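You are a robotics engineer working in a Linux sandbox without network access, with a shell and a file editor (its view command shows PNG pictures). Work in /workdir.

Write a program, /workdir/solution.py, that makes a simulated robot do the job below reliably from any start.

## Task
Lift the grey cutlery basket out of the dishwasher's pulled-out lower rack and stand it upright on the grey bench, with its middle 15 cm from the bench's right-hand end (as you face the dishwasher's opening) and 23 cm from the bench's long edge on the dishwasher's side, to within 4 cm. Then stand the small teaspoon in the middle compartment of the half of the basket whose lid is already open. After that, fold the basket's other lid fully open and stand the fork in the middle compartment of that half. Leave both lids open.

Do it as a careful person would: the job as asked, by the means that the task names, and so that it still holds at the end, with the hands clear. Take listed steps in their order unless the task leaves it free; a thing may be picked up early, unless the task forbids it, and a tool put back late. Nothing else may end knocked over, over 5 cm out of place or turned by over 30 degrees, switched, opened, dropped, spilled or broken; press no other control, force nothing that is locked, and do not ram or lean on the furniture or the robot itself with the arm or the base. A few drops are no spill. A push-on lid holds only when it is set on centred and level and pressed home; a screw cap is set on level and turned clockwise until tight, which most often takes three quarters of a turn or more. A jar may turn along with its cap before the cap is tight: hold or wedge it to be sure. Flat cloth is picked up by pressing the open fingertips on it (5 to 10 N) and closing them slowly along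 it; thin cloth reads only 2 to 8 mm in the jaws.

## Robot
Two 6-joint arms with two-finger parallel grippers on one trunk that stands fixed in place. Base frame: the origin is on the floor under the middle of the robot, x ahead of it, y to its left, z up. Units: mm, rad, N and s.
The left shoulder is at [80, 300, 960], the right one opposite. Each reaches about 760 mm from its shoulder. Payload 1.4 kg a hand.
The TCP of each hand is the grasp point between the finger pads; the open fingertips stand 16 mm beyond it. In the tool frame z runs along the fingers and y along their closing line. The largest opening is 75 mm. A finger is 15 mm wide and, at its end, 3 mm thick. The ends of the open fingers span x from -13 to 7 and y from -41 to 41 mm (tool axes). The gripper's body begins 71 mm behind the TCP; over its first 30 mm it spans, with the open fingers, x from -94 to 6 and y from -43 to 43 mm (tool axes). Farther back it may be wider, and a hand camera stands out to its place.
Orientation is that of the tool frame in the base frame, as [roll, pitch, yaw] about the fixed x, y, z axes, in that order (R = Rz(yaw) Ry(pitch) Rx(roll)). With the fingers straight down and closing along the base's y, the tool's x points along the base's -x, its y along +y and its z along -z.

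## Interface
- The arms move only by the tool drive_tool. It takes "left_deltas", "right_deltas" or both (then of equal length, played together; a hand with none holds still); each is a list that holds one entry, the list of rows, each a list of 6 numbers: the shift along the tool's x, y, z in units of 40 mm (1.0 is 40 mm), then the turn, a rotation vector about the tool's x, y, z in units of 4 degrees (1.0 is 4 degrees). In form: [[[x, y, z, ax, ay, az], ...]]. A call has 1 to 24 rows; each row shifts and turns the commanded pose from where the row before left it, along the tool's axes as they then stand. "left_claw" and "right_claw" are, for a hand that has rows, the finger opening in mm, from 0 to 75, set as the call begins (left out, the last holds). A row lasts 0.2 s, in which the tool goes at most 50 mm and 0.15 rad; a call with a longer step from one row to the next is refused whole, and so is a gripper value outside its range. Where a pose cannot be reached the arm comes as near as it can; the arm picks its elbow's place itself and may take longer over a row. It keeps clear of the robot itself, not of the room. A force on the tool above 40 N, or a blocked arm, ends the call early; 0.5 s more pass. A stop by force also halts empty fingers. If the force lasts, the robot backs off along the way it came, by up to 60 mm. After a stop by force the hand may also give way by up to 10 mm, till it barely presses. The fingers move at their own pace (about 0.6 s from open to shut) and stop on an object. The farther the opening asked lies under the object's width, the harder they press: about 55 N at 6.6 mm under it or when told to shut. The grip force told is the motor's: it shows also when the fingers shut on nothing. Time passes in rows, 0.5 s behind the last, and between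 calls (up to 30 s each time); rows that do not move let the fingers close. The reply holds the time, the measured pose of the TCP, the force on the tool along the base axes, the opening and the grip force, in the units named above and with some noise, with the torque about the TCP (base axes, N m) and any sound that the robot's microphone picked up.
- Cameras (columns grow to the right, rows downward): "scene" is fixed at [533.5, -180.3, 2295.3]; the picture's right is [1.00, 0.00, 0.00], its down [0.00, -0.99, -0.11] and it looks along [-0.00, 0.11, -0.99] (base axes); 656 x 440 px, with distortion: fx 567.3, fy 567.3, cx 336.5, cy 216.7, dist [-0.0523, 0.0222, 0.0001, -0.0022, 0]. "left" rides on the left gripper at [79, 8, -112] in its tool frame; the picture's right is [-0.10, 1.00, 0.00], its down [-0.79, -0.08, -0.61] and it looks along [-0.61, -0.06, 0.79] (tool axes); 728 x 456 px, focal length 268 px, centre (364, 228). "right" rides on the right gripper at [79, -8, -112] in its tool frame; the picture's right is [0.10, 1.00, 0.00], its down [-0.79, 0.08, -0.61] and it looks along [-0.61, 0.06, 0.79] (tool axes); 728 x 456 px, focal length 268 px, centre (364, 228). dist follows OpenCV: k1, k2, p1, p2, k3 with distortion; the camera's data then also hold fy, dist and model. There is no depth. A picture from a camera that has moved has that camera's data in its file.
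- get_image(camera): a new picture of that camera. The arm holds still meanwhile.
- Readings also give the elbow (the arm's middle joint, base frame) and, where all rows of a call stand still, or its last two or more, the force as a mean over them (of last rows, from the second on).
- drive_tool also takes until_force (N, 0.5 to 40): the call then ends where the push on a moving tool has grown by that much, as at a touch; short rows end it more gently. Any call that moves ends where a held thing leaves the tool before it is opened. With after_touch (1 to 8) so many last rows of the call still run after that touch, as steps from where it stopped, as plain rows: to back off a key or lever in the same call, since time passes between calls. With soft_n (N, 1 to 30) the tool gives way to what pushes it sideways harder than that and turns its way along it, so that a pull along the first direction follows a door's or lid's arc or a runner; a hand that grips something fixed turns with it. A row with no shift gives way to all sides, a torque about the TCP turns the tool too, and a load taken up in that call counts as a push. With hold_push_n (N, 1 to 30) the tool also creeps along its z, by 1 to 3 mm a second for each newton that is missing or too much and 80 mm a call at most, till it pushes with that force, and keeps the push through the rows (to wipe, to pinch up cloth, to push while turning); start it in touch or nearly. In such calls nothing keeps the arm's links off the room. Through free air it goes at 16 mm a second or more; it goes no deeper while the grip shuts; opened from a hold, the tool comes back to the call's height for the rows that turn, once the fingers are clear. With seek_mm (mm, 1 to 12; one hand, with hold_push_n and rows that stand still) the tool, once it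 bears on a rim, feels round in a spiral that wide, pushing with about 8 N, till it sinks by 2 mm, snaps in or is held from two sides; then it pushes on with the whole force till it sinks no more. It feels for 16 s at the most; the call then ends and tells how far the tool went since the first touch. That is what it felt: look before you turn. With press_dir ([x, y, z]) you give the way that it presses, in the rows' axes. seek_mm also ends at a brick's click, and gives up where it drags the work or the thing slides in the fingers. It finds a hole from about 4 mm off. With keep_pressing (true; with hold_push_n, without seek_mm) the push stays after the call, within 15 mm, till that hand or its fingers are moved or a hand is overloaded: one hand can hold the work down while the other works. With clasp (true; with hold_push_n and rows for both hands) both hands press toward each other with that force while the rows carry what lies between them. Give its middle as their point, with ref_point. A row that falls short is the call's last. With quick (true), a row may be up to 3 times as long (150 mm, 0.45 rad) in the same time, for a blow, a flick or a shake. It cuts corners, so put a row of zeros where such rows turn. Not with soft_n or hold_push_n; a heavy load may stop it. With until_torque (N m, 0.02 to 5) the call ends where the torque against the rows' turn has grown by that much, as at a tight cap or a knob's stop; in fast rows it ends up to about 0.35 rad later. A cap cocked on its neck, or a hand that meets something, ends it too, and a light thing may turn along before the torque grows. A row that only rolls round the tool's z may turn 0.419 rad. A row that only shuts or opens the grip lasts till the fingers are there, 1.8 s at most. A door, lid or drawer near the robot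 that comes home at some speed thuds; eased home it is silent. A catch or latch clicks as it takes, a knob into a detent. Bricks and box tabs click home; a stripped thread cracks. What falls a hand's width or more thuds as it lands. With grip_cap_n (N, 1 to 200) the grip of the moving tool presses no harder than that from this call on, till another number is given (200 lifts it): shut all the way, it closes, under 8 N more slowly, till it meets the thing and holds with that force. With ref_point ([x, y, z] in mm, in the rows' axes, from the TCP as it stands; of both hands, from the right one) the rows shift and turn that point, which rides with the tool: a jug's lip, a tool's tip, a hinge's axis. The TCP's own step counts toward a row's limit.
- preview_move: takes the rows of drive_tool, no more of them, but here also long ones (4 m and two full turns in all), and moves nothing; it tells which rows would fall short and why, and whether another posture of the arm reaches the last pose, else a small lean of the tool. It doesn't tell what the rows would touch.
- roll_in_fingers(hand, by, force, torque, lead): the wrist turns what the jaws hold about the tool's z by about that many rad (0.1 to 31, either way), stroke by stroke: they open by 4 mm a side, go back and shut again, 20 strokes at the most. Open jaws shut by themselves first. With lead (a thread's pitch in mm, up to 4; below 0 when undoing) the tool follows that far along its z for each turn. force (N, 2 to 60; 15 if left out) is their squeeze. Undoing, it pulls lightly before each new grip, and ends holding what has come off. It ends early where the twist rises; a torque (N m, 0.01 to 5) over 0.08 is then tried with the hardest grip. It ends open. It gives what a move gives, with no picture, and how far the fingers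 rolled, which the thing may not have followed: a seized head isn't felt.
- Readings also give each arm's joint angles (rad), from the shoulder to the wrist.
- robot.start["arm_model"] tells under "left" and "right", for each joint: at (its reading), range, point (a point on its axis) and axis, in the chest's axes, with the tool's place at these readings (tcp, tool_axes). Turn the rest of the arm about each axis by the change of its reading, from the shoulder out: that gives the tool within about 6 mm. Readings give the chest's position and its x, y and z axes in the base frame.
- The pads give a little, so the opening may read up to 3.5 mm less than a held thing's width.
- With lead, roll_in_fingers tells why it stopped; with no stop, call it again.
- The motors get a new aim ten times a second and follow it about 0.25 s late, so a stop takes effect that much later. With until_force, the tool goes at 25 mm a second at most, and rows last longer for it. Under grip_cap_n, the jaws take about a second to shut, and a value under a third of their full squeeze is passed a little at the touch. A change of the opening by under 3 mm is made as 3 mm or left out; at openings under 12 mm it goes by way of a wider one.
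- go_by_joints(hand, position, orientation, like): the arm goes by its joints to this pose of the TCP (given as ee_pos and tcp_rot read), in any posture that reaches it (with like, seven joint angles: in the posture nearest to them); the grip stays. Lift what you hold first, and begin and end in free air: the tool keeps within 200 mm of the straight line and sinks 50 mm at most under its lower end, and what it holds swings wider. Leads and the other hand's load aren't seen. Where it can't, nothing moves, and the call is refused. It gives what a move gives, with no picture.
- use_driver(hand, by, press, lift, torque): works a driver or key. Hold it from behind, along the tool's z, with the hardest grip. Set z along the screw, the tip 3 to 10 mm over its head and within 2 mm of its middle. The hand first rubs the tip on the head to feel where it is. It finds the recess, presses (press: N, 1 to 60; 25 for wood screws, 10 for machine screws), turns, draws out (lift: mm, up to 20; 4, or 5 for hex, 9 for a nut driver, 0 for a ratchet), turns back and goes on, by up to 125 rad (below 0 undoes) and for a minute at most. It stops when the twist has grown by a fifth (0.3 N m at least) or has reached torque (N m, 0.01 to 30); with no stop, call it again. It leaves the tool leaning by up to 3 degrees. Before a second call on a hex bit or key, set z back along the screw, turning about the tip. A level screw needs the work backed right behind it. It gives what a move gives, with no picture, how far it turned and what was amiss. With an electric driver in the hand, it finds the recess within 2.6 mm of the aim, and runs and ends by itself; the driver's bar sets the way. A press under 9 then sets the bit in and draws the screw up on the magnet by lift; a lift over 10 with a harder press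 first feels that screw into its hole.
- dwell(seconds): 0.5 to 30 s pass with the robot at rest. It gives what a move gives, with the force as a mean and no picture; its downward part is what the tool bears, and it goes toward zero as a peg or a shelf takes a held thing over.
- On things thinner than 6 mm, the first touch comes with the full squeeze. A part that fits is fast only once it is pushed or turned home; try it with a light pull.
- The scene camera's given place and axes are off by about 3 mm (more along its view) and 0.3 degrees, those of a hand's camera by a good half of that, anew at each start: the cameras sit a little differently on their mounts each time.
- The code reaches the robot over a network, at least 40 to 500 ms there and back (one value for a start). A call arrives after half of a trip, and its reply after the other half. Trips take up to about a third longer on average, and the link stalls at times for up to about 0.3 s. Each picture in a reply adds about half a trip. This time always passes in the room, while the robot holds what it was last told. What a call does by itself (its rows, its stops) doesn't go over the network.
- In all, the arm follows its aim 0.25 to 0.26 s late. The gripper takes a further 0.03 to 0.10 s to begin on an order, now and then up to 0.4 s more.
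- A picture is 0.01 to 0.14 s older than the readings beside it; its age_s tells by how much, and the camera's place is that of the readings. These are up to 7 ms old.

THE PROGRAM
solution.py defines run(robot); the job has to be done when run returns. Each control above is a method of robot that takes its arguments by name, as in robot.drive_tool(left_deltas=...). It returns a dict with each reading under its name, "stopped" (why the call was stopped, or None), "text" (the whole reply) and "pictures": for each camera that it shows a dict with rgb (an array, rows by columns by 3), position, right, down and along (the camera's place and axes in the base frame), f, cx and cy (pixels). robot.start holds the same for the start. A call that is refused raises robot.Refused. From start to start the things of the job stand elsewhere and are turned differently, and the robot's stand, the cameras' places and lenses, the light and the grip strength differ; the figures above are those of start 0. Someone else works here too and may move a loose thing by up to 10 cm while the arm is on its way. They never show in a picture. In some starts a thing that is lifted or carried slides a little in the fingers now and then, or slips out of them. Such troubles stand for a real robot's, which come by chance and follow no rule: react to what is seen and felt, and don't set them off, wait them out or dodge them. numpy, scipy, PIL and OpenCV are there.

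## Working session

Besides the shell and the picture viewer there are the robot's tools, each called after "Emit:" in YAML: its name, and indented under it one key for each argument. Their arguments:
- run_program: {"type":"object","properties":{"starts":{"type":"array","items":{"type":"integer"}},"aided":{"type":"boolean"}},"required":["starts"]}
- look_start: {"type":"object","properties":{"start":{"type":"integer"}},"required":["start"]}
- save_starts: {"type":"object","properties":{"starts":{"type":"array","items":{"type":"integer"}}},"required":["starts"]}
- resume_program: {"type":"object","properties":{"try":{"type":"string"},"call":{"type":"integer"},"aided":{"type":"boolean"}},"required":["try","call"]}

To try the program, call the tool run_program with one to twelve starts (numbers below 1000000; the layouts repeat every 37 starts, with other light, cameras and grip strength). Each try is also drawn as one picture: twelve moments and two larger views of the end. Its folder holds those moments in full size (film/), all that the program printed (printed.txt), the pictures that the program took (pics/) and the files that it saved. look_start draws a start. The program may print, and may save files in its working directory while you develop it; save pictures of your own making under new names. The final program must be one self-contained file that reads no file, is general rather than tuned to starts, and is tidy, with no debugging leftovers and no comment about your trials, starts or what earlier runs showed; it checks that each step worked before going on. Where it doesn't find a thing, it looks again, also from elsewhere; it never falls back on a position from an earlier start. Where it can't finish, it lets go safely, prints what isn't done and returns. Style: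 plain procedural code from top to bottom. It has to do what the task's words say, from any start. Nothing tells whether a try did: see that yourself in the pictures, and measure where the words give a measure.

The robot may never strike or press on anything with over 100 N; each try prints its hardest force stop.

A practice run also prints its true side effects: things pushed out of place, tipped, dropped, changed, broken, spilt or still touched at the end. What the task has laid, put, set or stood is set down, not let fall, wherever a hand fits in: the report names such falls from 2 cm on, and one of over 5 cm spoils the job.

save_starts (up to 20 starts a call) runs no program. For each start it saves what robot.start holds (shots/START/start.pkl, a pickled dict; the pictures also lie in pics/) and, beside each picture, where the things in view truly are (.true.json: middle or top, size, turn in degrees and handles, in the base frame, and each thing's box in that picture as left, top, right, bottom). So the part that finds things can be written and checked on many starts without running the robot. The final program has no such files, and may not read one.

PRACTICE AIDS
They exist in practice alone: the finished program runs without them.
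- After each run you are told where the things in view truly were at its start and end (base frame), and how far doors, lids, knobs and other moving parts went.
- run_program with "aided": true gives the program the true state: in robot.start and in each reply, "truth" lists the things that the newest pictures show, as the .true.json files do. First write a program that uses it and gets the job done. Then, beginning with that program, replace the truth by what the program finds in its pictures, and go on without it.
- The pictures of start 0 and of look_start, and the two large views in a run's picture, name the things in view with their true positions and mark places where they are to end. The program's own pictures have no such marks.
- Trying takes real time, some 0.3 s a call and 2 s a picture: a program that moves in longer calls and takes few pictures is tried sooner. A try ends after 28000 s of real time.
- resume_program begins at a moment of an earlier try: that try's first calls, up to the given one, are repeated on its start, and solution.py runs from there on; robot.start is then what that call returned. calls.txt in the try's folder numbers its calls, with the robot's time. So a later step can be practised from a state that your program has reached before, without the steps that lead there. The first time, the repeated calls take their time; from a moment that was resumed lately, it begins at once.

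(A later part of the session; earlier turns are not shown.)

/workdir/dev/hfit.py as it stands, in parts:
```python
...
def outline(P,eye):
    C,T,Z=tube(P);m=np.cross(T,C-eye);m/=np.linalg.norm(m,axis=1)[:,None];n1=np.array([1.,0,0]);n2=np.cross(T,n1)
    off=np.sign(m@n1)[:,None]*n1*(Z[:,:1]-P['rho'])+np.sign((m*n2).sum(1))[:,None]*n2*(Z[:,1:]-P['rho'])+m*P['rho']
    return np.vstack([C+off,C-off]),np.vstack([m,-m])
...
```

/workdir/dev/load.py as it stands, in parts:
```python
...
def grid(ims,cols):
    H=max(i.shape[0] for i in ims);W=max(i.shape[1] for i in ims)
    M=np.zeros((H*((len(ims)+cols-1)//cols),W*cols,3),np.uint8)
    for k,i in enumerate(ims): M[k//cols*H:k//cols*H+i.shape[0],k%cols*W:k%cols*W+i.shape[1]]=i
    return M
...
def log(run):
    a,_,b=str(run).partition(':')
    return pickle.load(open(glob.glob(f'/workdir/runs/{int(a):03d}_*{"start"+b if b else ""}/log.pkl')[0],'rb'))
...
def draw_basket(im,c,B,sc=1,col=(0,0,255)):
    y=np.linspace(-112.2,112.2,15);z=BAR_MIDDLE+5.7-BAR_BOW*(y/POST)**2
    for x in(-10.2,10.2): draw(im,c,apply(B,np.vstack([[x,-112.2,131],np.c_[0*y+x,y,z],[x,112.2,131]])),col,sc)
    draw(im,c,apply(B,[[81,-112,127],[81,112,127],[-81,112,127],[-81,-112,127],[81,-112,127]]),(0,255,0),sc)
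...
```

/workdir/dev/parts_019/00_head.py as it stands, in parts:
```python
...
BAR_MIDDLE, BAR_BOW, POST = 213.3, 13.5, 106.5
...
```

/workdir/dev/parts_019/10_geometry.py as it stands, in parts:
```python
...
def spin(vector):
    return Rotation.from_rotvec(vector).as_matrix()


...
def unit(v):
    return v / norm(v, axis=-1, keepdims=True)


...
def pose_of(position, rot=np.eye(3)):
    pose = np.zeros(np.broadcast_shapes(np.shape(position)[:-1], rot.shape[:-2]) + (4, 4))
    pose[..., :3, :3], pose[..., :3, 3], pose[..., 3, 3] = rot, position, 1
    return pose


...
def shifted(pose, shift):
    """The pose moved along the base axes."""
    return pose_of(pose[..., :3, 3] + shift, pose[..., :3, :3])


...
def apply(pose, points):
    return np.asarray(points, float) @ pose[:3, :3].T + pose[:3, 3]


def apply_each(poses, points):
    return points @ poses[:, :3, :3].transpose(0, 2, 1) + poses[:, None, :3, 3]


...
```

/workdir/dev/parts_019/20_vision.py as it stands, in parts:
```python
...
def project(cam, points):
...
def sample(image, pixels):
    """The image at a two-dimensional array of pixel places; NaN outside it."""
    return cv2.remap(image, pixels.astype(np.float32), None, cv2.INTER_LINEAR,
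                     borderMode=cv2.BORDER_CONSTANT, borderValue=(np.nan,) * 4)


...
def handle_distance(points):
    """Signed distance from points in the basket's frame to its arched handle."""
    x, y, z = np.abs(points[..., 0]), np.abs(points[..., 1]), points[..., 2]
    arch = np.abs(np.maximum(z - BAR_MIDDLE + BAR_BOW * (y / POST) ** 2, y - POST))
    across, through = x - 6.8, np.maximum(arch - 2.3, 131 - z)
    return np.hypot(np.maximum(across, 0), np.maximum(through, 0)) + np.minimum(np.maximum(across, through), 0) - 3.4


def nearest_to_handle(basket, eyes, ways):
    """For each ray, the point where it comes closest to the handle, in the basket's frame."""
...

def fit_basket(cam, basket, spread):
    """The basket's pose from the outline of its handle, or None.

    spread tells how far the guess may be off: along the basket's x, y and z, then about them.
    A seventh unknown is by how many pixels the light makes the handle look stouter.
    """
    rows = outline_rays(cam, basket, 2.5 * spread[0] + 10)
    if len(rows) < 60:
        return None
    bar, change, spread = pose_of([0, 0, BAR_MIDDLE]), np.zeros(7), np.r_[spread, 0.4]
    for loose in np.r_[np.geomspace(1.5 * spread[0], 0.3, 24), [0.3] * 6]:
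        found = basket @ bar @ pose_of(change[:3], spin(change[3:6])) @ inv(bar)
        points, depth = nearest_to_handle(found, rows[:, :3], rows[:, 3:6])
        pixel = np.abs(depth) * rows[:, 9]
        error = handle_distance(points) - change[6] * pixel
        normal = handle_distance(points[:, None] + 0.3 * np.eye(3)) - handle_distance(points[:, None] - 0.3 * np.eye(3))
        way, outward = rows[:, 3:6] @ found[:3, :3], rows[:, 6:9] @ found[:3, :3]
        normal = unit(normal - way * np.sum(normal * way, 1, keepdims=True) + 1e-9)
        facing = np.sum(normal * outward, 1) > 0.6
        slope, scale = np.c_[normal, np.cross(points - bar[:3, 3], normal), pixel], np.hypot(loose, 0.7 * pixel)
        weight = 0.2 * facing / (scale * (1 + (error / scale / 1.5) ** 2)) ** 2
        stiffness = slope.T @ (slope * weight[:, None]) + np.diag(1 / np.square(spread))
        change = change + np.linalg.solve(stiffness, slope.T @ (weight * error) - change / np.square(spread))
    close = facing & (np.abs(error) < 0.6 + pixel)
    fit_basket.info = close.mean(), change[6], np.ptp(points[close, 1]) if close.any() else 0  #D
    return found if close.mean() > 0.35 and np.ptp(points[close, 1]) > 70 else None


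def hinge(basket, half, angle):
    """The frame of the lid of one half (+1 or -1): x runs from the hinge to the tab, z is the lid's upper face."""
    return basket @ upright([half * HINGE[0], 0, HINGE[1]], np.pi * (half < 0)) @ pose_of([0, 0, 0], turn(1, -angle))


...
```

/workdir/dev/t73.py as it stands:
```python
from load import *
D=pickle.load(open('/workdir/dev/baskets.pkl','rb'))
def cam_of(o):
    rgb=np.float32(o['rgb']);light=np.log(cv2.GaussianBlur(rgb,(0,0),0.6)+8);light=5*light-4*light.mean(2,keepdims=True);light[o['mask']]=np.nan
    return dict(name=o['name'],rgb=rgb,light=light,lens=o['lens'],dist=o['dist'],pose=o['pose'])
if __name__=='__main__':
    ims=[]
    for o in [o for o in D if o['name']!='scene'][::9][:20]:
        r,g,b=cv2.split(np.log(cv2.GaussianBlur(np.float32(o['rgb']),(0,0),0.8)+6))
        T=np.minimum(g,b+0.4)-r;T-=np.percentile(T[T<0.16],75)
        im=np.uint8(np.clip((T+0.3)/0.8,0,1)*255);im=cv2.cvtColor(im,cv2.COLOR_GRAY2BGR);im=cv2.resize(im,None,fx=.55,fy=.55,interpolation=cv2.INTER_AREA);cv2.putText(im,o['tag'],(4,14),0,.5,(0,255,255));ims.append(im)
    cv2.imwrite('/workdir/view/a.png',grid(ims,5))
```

View /workdir/view/a.png

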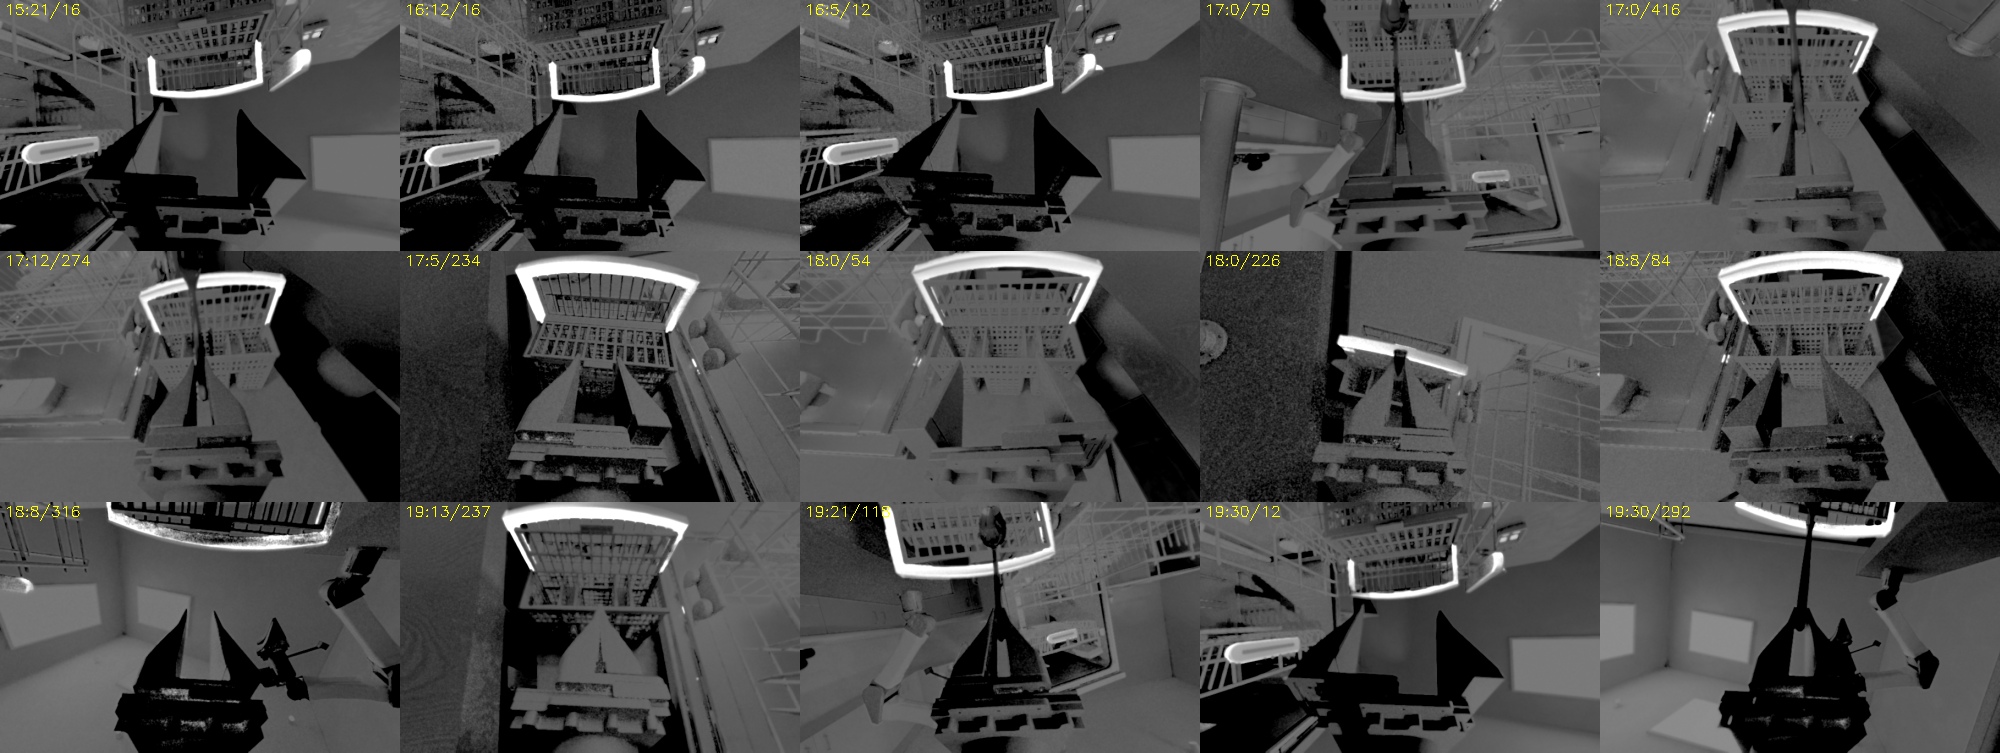

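```bash
cd /workdir; export OMP_NUM_THREADS=1 OPENBLAS_NUM_THREADS=1; cat > dev/t74.py <<'E'
from t73 import *
import load
old=load.teal_patches
def make(c0,lo,frac,bl,k=5):
  def teal_patches(cam):
    red, green, blue = cv2.split(np.log(cv2.GaussianBlur(cam['rgb'], (0, 0), 0.7) + c0))
    teal = np.minimum(green, blue + bl) - red
    teal = (teal - np.percentile(teal[teal < 0.16], 75)) * (blue < green + 0.34)
    level = np.maximum(lo, frac * cv2.dilate(teal, np.ones((k, k))))
    fine = np.uint8(cv2.resize(teal - level, None, fx=2, fy=2) > 0)
    outlines = cv2.findContours(fine, cv2.RETR_EXTERNAL, cv2.CHAIN_APPROX_NONE)[0]
    return [outline[:, 0] / 2 - 0.25 for outline in outlines if cv2.contourArea(outline) > 60]
  return teal_patches
def ev(fit,verbose=False,only=True):
    rows=[]
    for o in D:
        if o['name']=='scene' or (only and o['err'] is None): continue
        c=cam_of(o);T=o['true'];ref=shifted(T,-o['err']) if o['err'] is not None else T
        F=fit(c,o['prior']);R=T[:3,:3]*[np.sign(apply(inv(T),c['pose'][:3,3])[0]),1,1]
        m=np.full(3,np.nan) if F is None else (apply(F,[0,0,190])-apply(ref,[0,0,190]))@R
        rows.append(m)
        if verbose: print(o['tag'],o['name'][0],o['holds'],m,'prior',(o['prior']-ref)[:3,3]@R,np.array(getattr(load.fit_basket,'info',0))*100)
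    rows=np.array(rows);print('fail',np.isnan(rows[:,0]).sum(),'mean',np.nanmean(rows,0),'sd',np.nanstd(rows,0),'max',np.nanmax(np.abs(rows),0));return rows
if __name__=='__main__':
    f=lambda c,p: load.fit_basket(c,p,[14,14,10,0.004,0.004,0.02])
    ev(f,True)
    for a in ((6,.12,.4,.4),(4,.1,.4,.6),(4,.07,.4,.6),(4,.07,.3,.6),(2,.07,.4,1)):
        load.teal_patches=make(*a);print(a);ev(f)
E
python3 dev/t74.py
```

```text
15:5/249 l teaspoon [-8.3 -3.7  2.7] prior [-8.8 -0.7  1.4] [   58.7   -47.  22453.4]
15:5/256 l teaspoon [-10.   -1.9   0.7] prior [-7.3 -4.1  0.7] [   60.6    25.8 22665.7]
16:12/133 l teaspoon [-0.1 -0.6 -0.9] prior [  4.4  -4.4 -15.7] [   65.4    18.3 22577. ]
16:12/136 l teaspoon [-2.2  1.9 -1.5] prior [ 1.1  0.3 -6.4] [   67.6    13.9 22531.4]
16:12/148 l teaspoon [-2.7  1.6 -1.7] prior [-3.   0.8 -1.1] [   71.     60.  22575.2]
17:0/79 l teaspoon [ 5.2 -0.7  2. ] prior [ 5.4 -0.  -0.1] [   69.7    12.8 22484.5]
17:0/81 l teaspoon [3.  0.5 0.3] prior [5.  1.2 0.2] [   67.8     5.6 22502.5]
17:0/86 l teaspoon [7.8 0.4 3.1] prior [ 3.6 -0.   0.3] [   56.7    -2.6 22349.4]
17:0/240 l fork [ 4.3 -2.2 -1.9] prior [ 4.4 -1.8 -2.1] [   66.5    35.7 22627.9]
17:0/302 l fork [4.6 0.2 0.4] prior [ 6.5 -1.3 -3.4] [   68.8   -18.  22583.8]
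17:12/139 l teaspoon [14.2 -0.7 -0.2] prior [12.6  4.8 -4.1] [   75.4   -70.8 22246.6]
17:12/142 l teaspoon [-1.9  0.6 -1.9] prior [16.   0.4 -4.9] [   71.1     5.4 22594.5]
17:12/147 l teaspoon [ 0.1  0.2 -1.7] prior [-0.4  3.8 -0. ] [   61.    -10.8 22511.3]
17:5/198 l teaspoon [ 4.3 -4.8  1.2] prior [17.1 -5.4  0. ] [   69.1    -4.1 22532.7]
17:5/200 l teaspoon [ 3.2 -3.5  0.4] prior [ 6.  -5.  -1.3] [   70.1    -0.7 22487.2]
17:5/205 l teaspoon [ 5.6 -2.4  1.3] prior [ 1.6 -4.2  0.6] [   56.9     5.7 22404.3]
17:5/438 r fork [ -5.4  -3.7 -10. ] prior [-5.6 -4.7 -8.1] [   78.3  -110.3 22331. ]
17:5/450 r fork [ -5.7  -3.5 -11.8] prior [-6.  -3.2 -8.8] [   45.3   -82.2 22492.6]
18:0/77 l teaspoon [5.2 1.5 1.4] prior [4.6 2.6 0.7] [   69.9    13.4 22482. ]
18:0/79 l teaspoon [2.5 2.6 0.2] prior [6.3 2.8 1. ] [   59.7    22.3 22610.2]
18:0/83 l teaspoon [ 2.6  3.1 -1.1] prior [-0.6  2.6 -0.7] [   65.8    35.8 22583.1]
18:0/219 r fork [ -2.2   0.6 -12.1] prior [ -1.1   5.2 -11.9] [   74.9   -77.  22476.6]
18:0/221 r fork [ -2.1  -2.9 -13.9] prior [  0.8  -2.2 -10.8] [   86.9   -99.1 22430.3]
18:0/226 r fork [-0.8  1.3 -9.5] prior [ -1.4  -2.3 -14.7] [   66.8  -121.  22359.8]
18:0/238 r fork [  0.3  -9.  -10.1] prior [-0.1 -1.2 -5.3] [   47.1  -129.6 21426.1]
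18:8/168 l teaspoon [-1.4  1.1  4.1] prior [-8.6 -5.1  1.8] [   68.8   -28.2 22602.3]
18:8/171 l teaspoon [1.6 0.2 3.6] prior [3.1 1.  7.3] [   70.1    26.3 22541.4]
18:8/176 l teaspoon [2.4 1.1 3.4] prior [1.4 0.7 1.2] [   66.1    -0.3 22518.2]
18:8/293 r fork [ 1.2  1.3 -3.3] prior [ 1.3  1.1 -6.4] [   45.4  -204.  22332.4]
18:8/300 r fork [nan nan nan] prior [ 0.6  1.3 -6.9] [   34.7   -62.2 22422.3]
19:13/197 l teaspoon [ 2.5  0.3 -1.5] prior [ 4.6 -3.6  2.4] [   55.9    21.4 22619.1]
19:13/202 l teaspoon [ 5.4  0.3 -1.8] prior [ 5.   2.2 -0.8] [   61.8    35.6 22643.2]
19:13/307 r fork [-8.5 -3.7 -0.2] prior [1.1 0.3 4.7] [   66.7  -112.5 22106.3]
19:13/310 r fork [0.9 1.  4.4] prior [-9.4 -3.8 -1.1] [   52.1   -97.7 22504.5]
19:21/116 l teaspoon [ 2.9 -1.5  1.4] prior [ -9.5 -12.5   3.1] [   61.9   -18.  22488.7]
19:21/118 l teaspoon [ 0.1 -2.2  5.2] prior [ 2.8  0.2 11.3] [   67.7     7.9 22515.6]
19:21/122 l teaspoon [-1.  -1.3  4.8] prior [-1.3 -1.2  4.7] [   61.6    31.5 22562.8]
19:21/216 r fork [ 1.7 -1.1  4.4] prior [ 6.9  3.8 -5.1] [   52.6  -125.  22398.3]
19:21/219 r fork [ 3.6 -0.8  3.8] prior [-0.8 -1.  -2. ] [   61.   -141.8 22378. ]
19:21/223 r fork [ 1.5 -0.9  4.6] prior [ 7.3 -0.7  7.6] [   57.8   -84.5 22490.1]
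19:30/119 l teaspoon [  3.9  -1.3 -10.5] prior [ 18.9   2.6 -12.2] [   73.4    13.7 22563.1]
19:30/122 l teaspoon [  1.1   0.3 -10.2] prior [  0.9  -0.5 -17.1] [   75.5    17.4 22515.1]
19:30/126 l teaspoon [ -1.5  -0.6 -11.8] prior [  3.8   2.4 -11.2] [   67.5    40.2 22524.1]
19:30/218 r fork [24.3  5.9  8.3] prior [-4.8 -4.9 -7.2] [   51.   -240.1 22196.8]
19:30/290 r fork [ 6.3 -4.4 -2.1] prior [-4.8 -5.1 -4.3] [   73.3  -136.5 21927. ]
19:30/292 r fork [ 0.  -1.8 -6.5] prior [ 5.2 -2.9 -4.1] [   82.4  -158.3 22397.8]
19:30/296 r fork [-13.7   0.7 -16.8] prior [-1.2 -4.2 -7.2] [   54.    -91.  22409.4]
fail 1 mean [ 1.2 -0.7 -1.8] sd [5.9 2.4 5.9] max [24.3  9.  16.8]
(6, 0.12, 0.4, 0.4)
fail 0 mean [ 1.  -0.8 -2. ] sd [4.7 2.3 5.6] max [15.8  9.  13.6]
(4, 0.1, 0.4, 0.6)
fail 0 mean [ 1.9 -0.4 -1.5] sd [4.9 2.5 5.1] max [15.2  9.  11.5]
(4, 0.07, 0.4, 0.6)
fail 5 mean [ 2.5  0.2 -0.8] sd [5.3 3.3 4.9] max [17.7 17.3 11.3]
(4, 0.07, 0.3, 0.6)
fail 4 mean [ 2.7  0.1 -0.5] sd [5.2 2.6 4.9] max [18.  12.  11.4]
(2, 0.07, 0.4, 1)
fail 5 mean [ 2.5  0.2 -0.8] sd [5.3 3.6 4.9] max [17.7 19.5 11.2]
```

```bash
cd /workdir; export OMP_NUM_THREADS=1 OPENBLAS_NUM_THREADS=1; cat > dev/t75.py <<'E'
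from t74 import *
P=dict(c0=6,bl=.4,s=.15,w=1.5,lo=-.1,hi=.6,post=1.0)
def tealness(cam):
    red, green, blue = cv2.split(np.log(cv2.GaussianBlur(cam['rgb'], (0, 0), 0.7) + P['c0']))
    teal = np.minimum(green, blue + P['bl']) - red
    return np.clip((teal - np.percentile(teal[teal < 0.16], 75)) * (blue < green + 0.34),P['lo'],P['hi'])
def handle_outline(eye):
    """points round the handle as seen from the eye, normals"""
    y=np.linspace(-100,100,41);z=np.arange(136,197,3.)
    middle=np.vstack([np.c_[0*y,y,BAR_MIDDLE-BAR_BOW*(y/POST)**2]]+[np.c_[0*z,0*z+s*POST,z] for s in (-1,1)])
    along=unit(np.vstack([np.c_[0*y,1+0*y,-2*BAR_BOW*y/POST**2],np.tile([0,0,1.],(2*len(z),1))]))
    n=unit(np.cross(along,middle-eye));middle,along,n=np.vstack([middle,middle]),np.vstack([along,along]),np.vstack([n,-n])
    across=np.cross(along,[1,0,0])
    pts=middle+6.8*np.sign(n[:,:1])*[1,0,0]+2.3*np.sign(np.sum(n*across,1,keepdims=True))*across+3.4*n
    return pts,n
def fit2(cam,basket,spread=np.array([14,14,10,0.004,0.004,0.02])):
    T=tealness(cam);T[np.isnan(cam['light'][...,0])]=np.nan
    bar=pose_of([0,0,BAR_MIDDLE]);random=np.random.default_rng(0);middle,dev=np.zeros(6),np.diag(spread)
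    pixel=norm((basket@bar)[:3,3]-cam['pose'][:3,3])/cam['lens'][0,0]
    at=lambda t: basket@bar@pose_of(t[...,:3],spin(t[...,3:]))@inv(bar)
    for width in np.geomspace(6,max(1,P['w']*pixel),10):
        eye=apply(inv(at(middle)),cam['pose'][:3,3]);pts,n=handle_outline(eye)
        far=pts+2.5*n;free=handle_distance(nearest_to_handle(np.eye(4),np.tile(eye,(len(far),1)),unit(far-eye))[0])>1.5
        pts,n=pts[free],n[free]
        tries=middle+random.normal(size=(500,6))@dev
        poses=at(tries);i,o=(sample(T,project(cam,apply_each(poses,pts+k*width*n))) for k in (-1,1))
        v=np.tanh((i-o)/P['s']);seen=np.isfinite(v).mean(0)>0.9
        w=np.where(np.abs(pts[:,1])>100,P['post'],1)[seen]
        if seen.sum()<20: return None
        score=np.average(np.nan_to_num(v[:,seen]),1,w)
        best=tries[np.argsort(0.003*np.square(tries/spread).sum(1)-score)[:35]]
        middle,dev=best.mean(0),np.linalg.cholesky(np.cov(best.T)+np.diag(np.square(spread))*1e-4).T*1.2
    load.fit_basket.info=score.max(),seen.sum()/100
    return at(middle)
if __name__=='__main__':
    t=time.time();ev(fit2,True);print(time.time()-t)
    for ch in (dict(s=.3),dict(s=.08),dict(post=2),dict(w=2.5),dict(w=1),dict(lo=0),dict(hi=.3)):
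        keep=dict(P);P.update(ch);print(ch);ev(fit2);P.update(keep)
E
python3 dev/t75.py
```

```text
15:5/249 l teaspoon [-7.4 -2.9  3. ] prior [-8.8 -0.7  1.4] [ 80.2 140. ]
15:5/256 l teaspoon [-9.9 -1.4  0.4] prior [-7.3 -4.1  0.7] [ 88.9 139. ]
16:12/133 l teaspoon [7.8 2.2 1.1] prior [  4.4  -4.4 -15.7] [ 72.6 133. ]
16:12/136 l teaspoon [-1.9  0.8 -1.4] prior [ 1.1  0.3 -6.4] [ 86.6 125. ]
16:12/148 l teaspoon [-0.6  1.3 -1.5] prior [-3.   0.8 -1.1] [ 72.7 133. ]
17:0/79 l teaspoon [ 9.5 -1.8  3.1] prior [ 5.4 -0.  -0.1] [ 70.7 156. ]
17:0/81 l teaspoon [ 7.8 -2.5  2.3] prior [5.  1.2 0.2] [ 81.8 111. ]
17:0/86 l teaspoon [ 4.6 -0.5  1.8] prior [ 3.6 -0.   0.3] [ 80.5 144. ]
17:0/240 l fork [12.4 -3.4  0.3] prior [ 4.4 -1.8 -2.1] [ 63.6 150. ]
17:0/302 l fork [ 6.  -0.6  2.2] prior [ 6.5 -1.3 -3.4] [ 84.4 138. ]
17:12/139 l teaspoon [12.  -1.1 -1.2] prior [12.6  4.8 -4.1] [ 77.5 160. ]
17:12/142 l teaspoon [-0.5  0.1 -1.6] prior [16.   0.4 -4.9] [ 84.6 145. ]
17:12/147 l teaspoon [-1.5 -0.1 -2.6] prior [-0.4  3.8 -0. ] [ 86.4 156. ]
17:5/198 l teaspoon [ 8.1 -5.3  2.4] prior [17.1 -5.4  0. ] [ 81.1 149. ]
17:5/200 l teaspoon [ 4.  -4.6  0.2] prior [ 6.  -5.  -1.3] [ 83.2 117. ]
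17:5/205 l teaspoon [ 2.5 -4.1  0.2] prior [ 1.6 -4.2  0.6] [ 84.1 149. ]
17:5/438 r fork [-4.4 -6.4 -8.7] prior [-5.6 -4.7 -8.1] [ 68.5 114. ]
17:5/450 r fork [ -6.1  -4.9 -11.9] prior [-6.  -3.2 -8.8] [ 73.4 145. ]
18:0/77 l teaspoon [9.7 0.5 2.9] prior [4.6 2.6 0.7] [ 70.7 157. ]
18:0/79 l teaspoon [ 6.9 -0.5  1.2] prior [6.3 2.8 1. ] [ 78.9 157. ]
18:0/83 l teaspoon [9.1 7.6 0.4] prior [-0.6  2.6 -0.7] [ 85.9 135. ]
18:0/219 r fork [ 1.1 -3.6 -9.5] prior [ -1.1   5.2 -11.9] [ 65.1 147. ]
18:0/221 r fork [ -8.3  -9.9 -28. ] prior [  0.8  -2.2 -10.8] [ 71. 117.]
18:0/226 r fork [ -6.4  -2.1 -23.2] prior [ -1.4  -2.3 -14.7] [ 70.7 103. ]
18:0/238 r fork [ -4.5  -4.3 -14.8] prior [-0.1 -1.2 -5.3] [ 61.5 138. ]
18:8/168 l teaspoon [-0.5 -0.3  5.6] prior [-8.6 -5.1  1.8] [ 82.2 141. ]
18:8/171 l teaspoon [7.3 1.9 5.3] prior [3.1 1.  7.3] [ 72.4 155. ]
18:8/176 l teaspoon [3.4 1.5 3.1] prior [1.4 0.7 1.2] [ 77.9 156. ]
18:8/293 r fork [ 8.6  7.2 -2. ] prior [ 1.3  1.1 -6.4] [ 55.6 153. ]
18:8/300 r fork [ 3.2  2.3 -3.4] prior [ 0.6  1.3 -6.9] [72.9 88. ]
19:13/197 l teaspoon [ 8.4 -2.8 -0.2] prior [ 4.6 -3.6  2.4] [ 75.6 155. ]
19:13/202 l teaspoon [ 4.4 -0.6 -2.3] prior [ 5.   2.2 -0.8] [ 89.4 156. ]
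19:13/307 r fork [-4.5 -2.8  0.9] prior [1.1 0.3 4.7] [74. 77.]
19:13/310 r fork [1.4 1.7 4.6] prior [-9.4 -3.8 -1.1] [ 78.2 125. ]
19:21/116 l teaspoon [ 1.2 -0.8 -0. ] prior [ -9.5 -12.5   3.1] [ 84.9 154. ]
19:21/118 l teaspoon [ 1.7 -3.6  5.2] prior [ 2.8  0.2 11.3] [ 81.3 157. ]
19:21/122 l teaspoon [ 0.8 -1.3  5.1] prior [-1.3 -1.2  4.7] [ 83.5 144. ]
19:21/216 r fork [11.3  3.9  8.1] prior [ 6.9  3.8 -5.1] [ 64.1 146. ]
19:21/219 r fork [12.1 -4.7  5.9] prior [-0.8 -1.  -2. ] [76.6 93. ]
19:21/223 r fork [ 2.4 -0.3  5.1] prior [ 7.3 -0.7  7.6] [ 77.5 145. ]
19:30/119 l teaspoon [  6.9  -0.8 -10. ] prior [ 18.9   2.6 -12.2] [ 76.1 142. ]
19:30/122 l teaspoon [  2.7  -0.3 -10.3] prior [  0.9  -0.5 -17.1] [ 82.4 138. ]
19:30/126 l teaspoon [ -8.1   8.2 -14.7] prior [  3.8   2.4 -11.2] [ 70.5 119. ]
19:30/218 r fork [-15.6 -13.  -21.9] prior [-4.8 -4.9 -7.2] [ 58. 150.]
19:30/290 r fork [-17.   -9.1 -21.9] prior [-4.8 -5.1 -4.3] [ 50.3 150. ]
19:30/292 r fork [ -4.9  -9.9 -10. ] prior [ 5.2 -2.9 -4.1] [68.1 96. ]
19:30/296 r fork [-12.  -18.6 -15.2] prior [-1.2 -4.2 -7.2] [ 46.1 101. ]
fail 0 mean [ 1.3 -1.9 -3.1] sd [7.3 4.8 8.6] max [17.  18.6 28. ]
5.151872396469116
{'s': 0.3}
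fail 0 mean [ 0.5 -1.8 -3.6] sd [7.5 4.6 8.7] max [16.  19.8 29. ]
{'s': 0.08}
fail 0 mean [ 0.6 -1.1 -3.7] sd [8.1 4.7 9.2] max [22.6 15.8 27.4]
{'post': 2}
fail 0 mean [ 2.2 -1.7 -2.9] sd [8.1 4.6 8.6] max [29.4 13.5 28. ]
{'w': 2.5}
fail 0 mean [ 1.6 -2.2 -3.1] sd [7.4 5.  8.4] max [17.4 17.7 26.3]
{'w': 1}
fail 0 mean [ 0.4 -1.9 -3.5] sd [7.  4.6 8.7] max [15.9 17.8 28.4]
{'lo': 0}
fail 0 mean [ 1.  -1.4 -3.3] sd [7.3 4.4 8.6] max [17.7 18.7 28.5]
{'hi': 0.3}
fail 0 mean [ 0.9 -1.7 -3.2] sd [6.7 4.9 8.4] max [16.4 20.3 28.3]
```

```bash
cd /workdir; export OMP_NUM_THREADS=1 OPENBLAS_NUM_THREADS=1; cat > dev/t76.py <<'E'
from t74 import *
load.teal_patches=make(6,.12,.4,.4)
f=lambda c,p: load.fit_basket(c,p,[14,14,10,0.004,0.004,0.02])
rows=ev(f);H=[o for o in D if o['name']!='scene' and o['err'] is not None];ims=[];sc=2
for i in np.argsort(-np.abs(rows[:,0]))[:8]:
    o=H[i];c=cam_of(o);F=f(c,o['prior']);B=shifted(o['true'],-o['err']);im=bgr(c['rgb'],sc,0.6)
    for q in load.teal_patches(c):
        for p in q[::2]: cv2.circle(im,tuple(np.int32((p+.5)*sc).tolist()),0,(0,255,255))
    draw_basket(im,c,B,sc,(255,0,0));draw_basket(im,c,F,sc)
    uv=project(c,apply(B,[[0,0,170]]))[0]*sc;x=int(np.clip(uv[0]-480,0,im.shape[1]-960));y=int(np.clip(uv[1]-180,0,im.shape[0]-360))
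    im=np.ascontiguousarray(im[y:y+360,x:x+960]);cv2.putText(im,'%s %s'%(o['tag'],rows[i]),(4,14),0,.5,(0,255,255));ims.append(im)
cv2.imwrite('/workdir/view/a.png',grid(ims,2))
E
python3 dev/t76.py
```

```text
fail 0 mean [ 1.  -0.8 -2. ] sd [4.7 2.3 5.6] max [15.8  9.  13.6]
```

View /workdir/view/a.png

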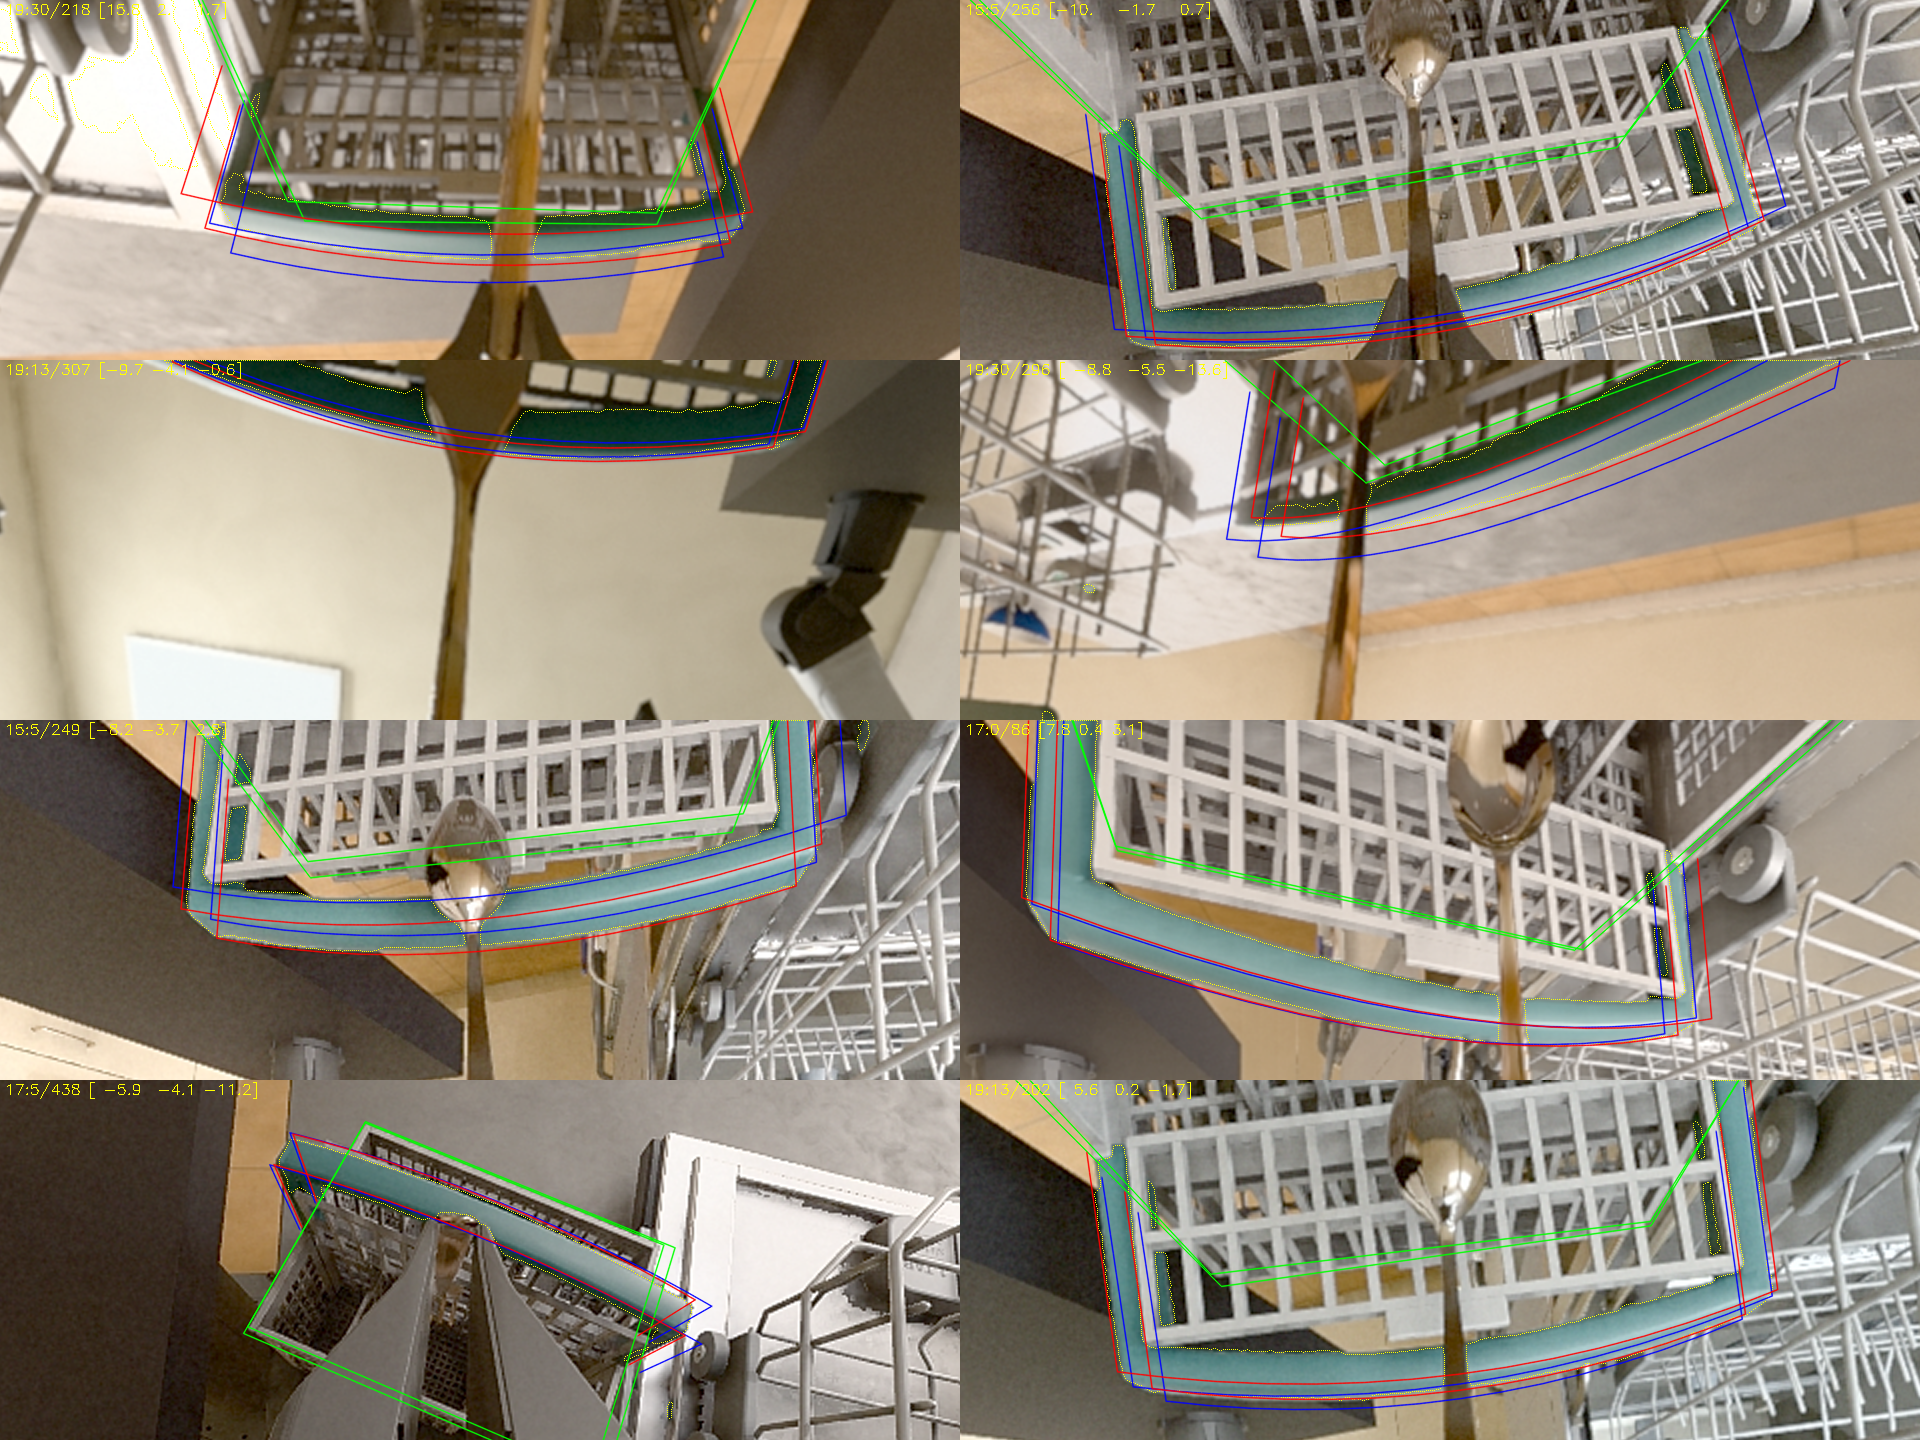

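```bash
cd /workdir; export OMP_NUM_THREADS=1 OPENBLAS_NUM_THREADS=1; cat > dev/t77.py <<'E'
from t74 import *
import t74
t74.D[:]=[o for o in D if not o['tag'].startswith('15:5')]
src=open('/workdir/parts/20_vision.py').read();src=src[src.index('def fit_basket'):src.index('def hinge')]
f=lambda c,p: load.fit_basket(c,p,[14,14,10,0.004,0.004,0.02])
for seg in ((6,.12,.4,.4),(6,.12,.3,.4),(4,.12,.4,.6)):
  load.teal_patches=make(*seg)
  for bar,post,st in ((.2,0,.4),(.02,.2,.4),(.005,.1,.4),(.005,.1,1),(.002,.05,.4),(.001,.02,.4)):
    exec(src.replace('weight = 0.2 * facing','weight = (%g+%g*normal[:,1]**2) * facing'%(bar,post)).replace('np.r_[spread, 0.4]','np.r_[spread, %g]'%st),load.__dict__)
    print(seg,bar,post,st,end=' ');ev(f)
E
python3 dev/t77.py
```

```text
(6, 0.12, 0.4, 0.4) 0.2 0 0.4 fail 0 mean [ 1.5 -0.8 -2.1] sd [4.3 2.3 5.6] max [15.8  9.  13.6]
(6, 0.12, 0.4, 0.4) 0.02 0.2 0.4 fail 1 mean [ 1.4 -0.6 -2. ] sd [4.4 2.  5.7] max [16.9  4.9 14.2]
(6, 0.12, 0.4, 0.4) 0.005 0.1 0.4 fail 2 mean [ 1.1 -0.8 -2.2] sd [3.6 2.2 5.8] max [ 7.6  7.5 14.5]
(6, 0.12, 0.4, 0.4) 0.005 0.1 1 fail 1 mean [ 1.8 -0.8 -2. ] sd [3.8 2.2 5.7] max [12.7  7.5 13.4]
(6, 0.12, 0.4, 0.4) 0.002 0.05 0.4 fail 2 mean [ 1.1 -1.  -2.6] sd [4.4 2.3 5.6] max [14.7  8.7 14.3]
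(6, 0.12, 0.4, 0.4) 0.001 0.02 0.4 fail 3 mean [ 1.4 -0.8 -2.6] sd [4.6 2.1 5.5] max [15.4  5.3 13.9]
(6, 0.12, 0.3, 0.4) 0.2 0 0.4 fail 0 mean [ 1.7 -0.8 -2.1] sd [3.9 2.5 5.6] max [16.3  8.9 12.6]
(6, 0.12, 0.3, 0.4) 0.02 0.2 0.4 fail 1 mean [ 1.6 -0.6 -1.9] sd [4.2 2.2 5.7] max [16.7  6.8 14. ]
(6, 0.12, 0.3, 0.4) 0.005 0.1 0.4 fail 1 mean [ 1.4 -0.8 -2.2] sd [3.9 2.2 5.7] max [13.6  8.  14.3]
(6, 0.12, 0.3, 0.4) 0.005 0.1 1 fail 1 mean [ 2.1 -0.8 -1.8] sd [4.1 2.2 5.7] max [13.2  8.5 13.1]
(6, 0.12, 0.3, 0.4) 0.002 0.05 0.4 fail 1 mean [ 1.4 -0.8 -2.3] sd [3.8 2.2 5.7] max [13.8  8.5 14.2]
(6, 0.12, 0.3, 0.4) 0.001 0.02 0.4 fail 3 mean [ 1.4 -0.9 -2.5] sd [4.5 2.1 5.4] max [14.1  5.1 13.8]
(4, 0.12, 0.4, 0.6) 0.2 0 0.4 fail 0 mean [ 1.6 -0.8 -2.1] sd [4.1 2.6 5.6] max [15.4  9.2 14. ]
(4, 0.12, 0.4, 0.6) 0.02 0.2 0.4 fail 1 mean [ 1.7 -0.5 -1.9] sd [4.6 2.1 5.9] max [16.3  5.8 13.9]
(4, 0.12, 0.4, 0.6) 0.005 0.1 0.4 fail 3 mean [ 0.8 -0.9 -2.5] sd [4.2 2.2 5.7] max [12.7  6.1 14.1]
(4, 0.12, 0.4, 0.6) 0.005 0.1 1 fail 1 mean [ 1.9 -0.8 -2. ] sd [4.9 2.3 5.7] max [13.8  6.9 13.1]
(4, 0.12, 0.4, 0.6) 0.002 0.05 0.4 fail 3 mean [ 1.2 -0.9 -2.5] sd [4.4 2.2 5.6] max [14.7  7.6 14. ]
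(4, 0.12, 0.4, 0.6) 0.001 0.02 0.4 fail 5 mean [ 1.4 -0.7 -2.5] sd [4.6 2.  5.5] max [15.5  5.2 13.6]
```

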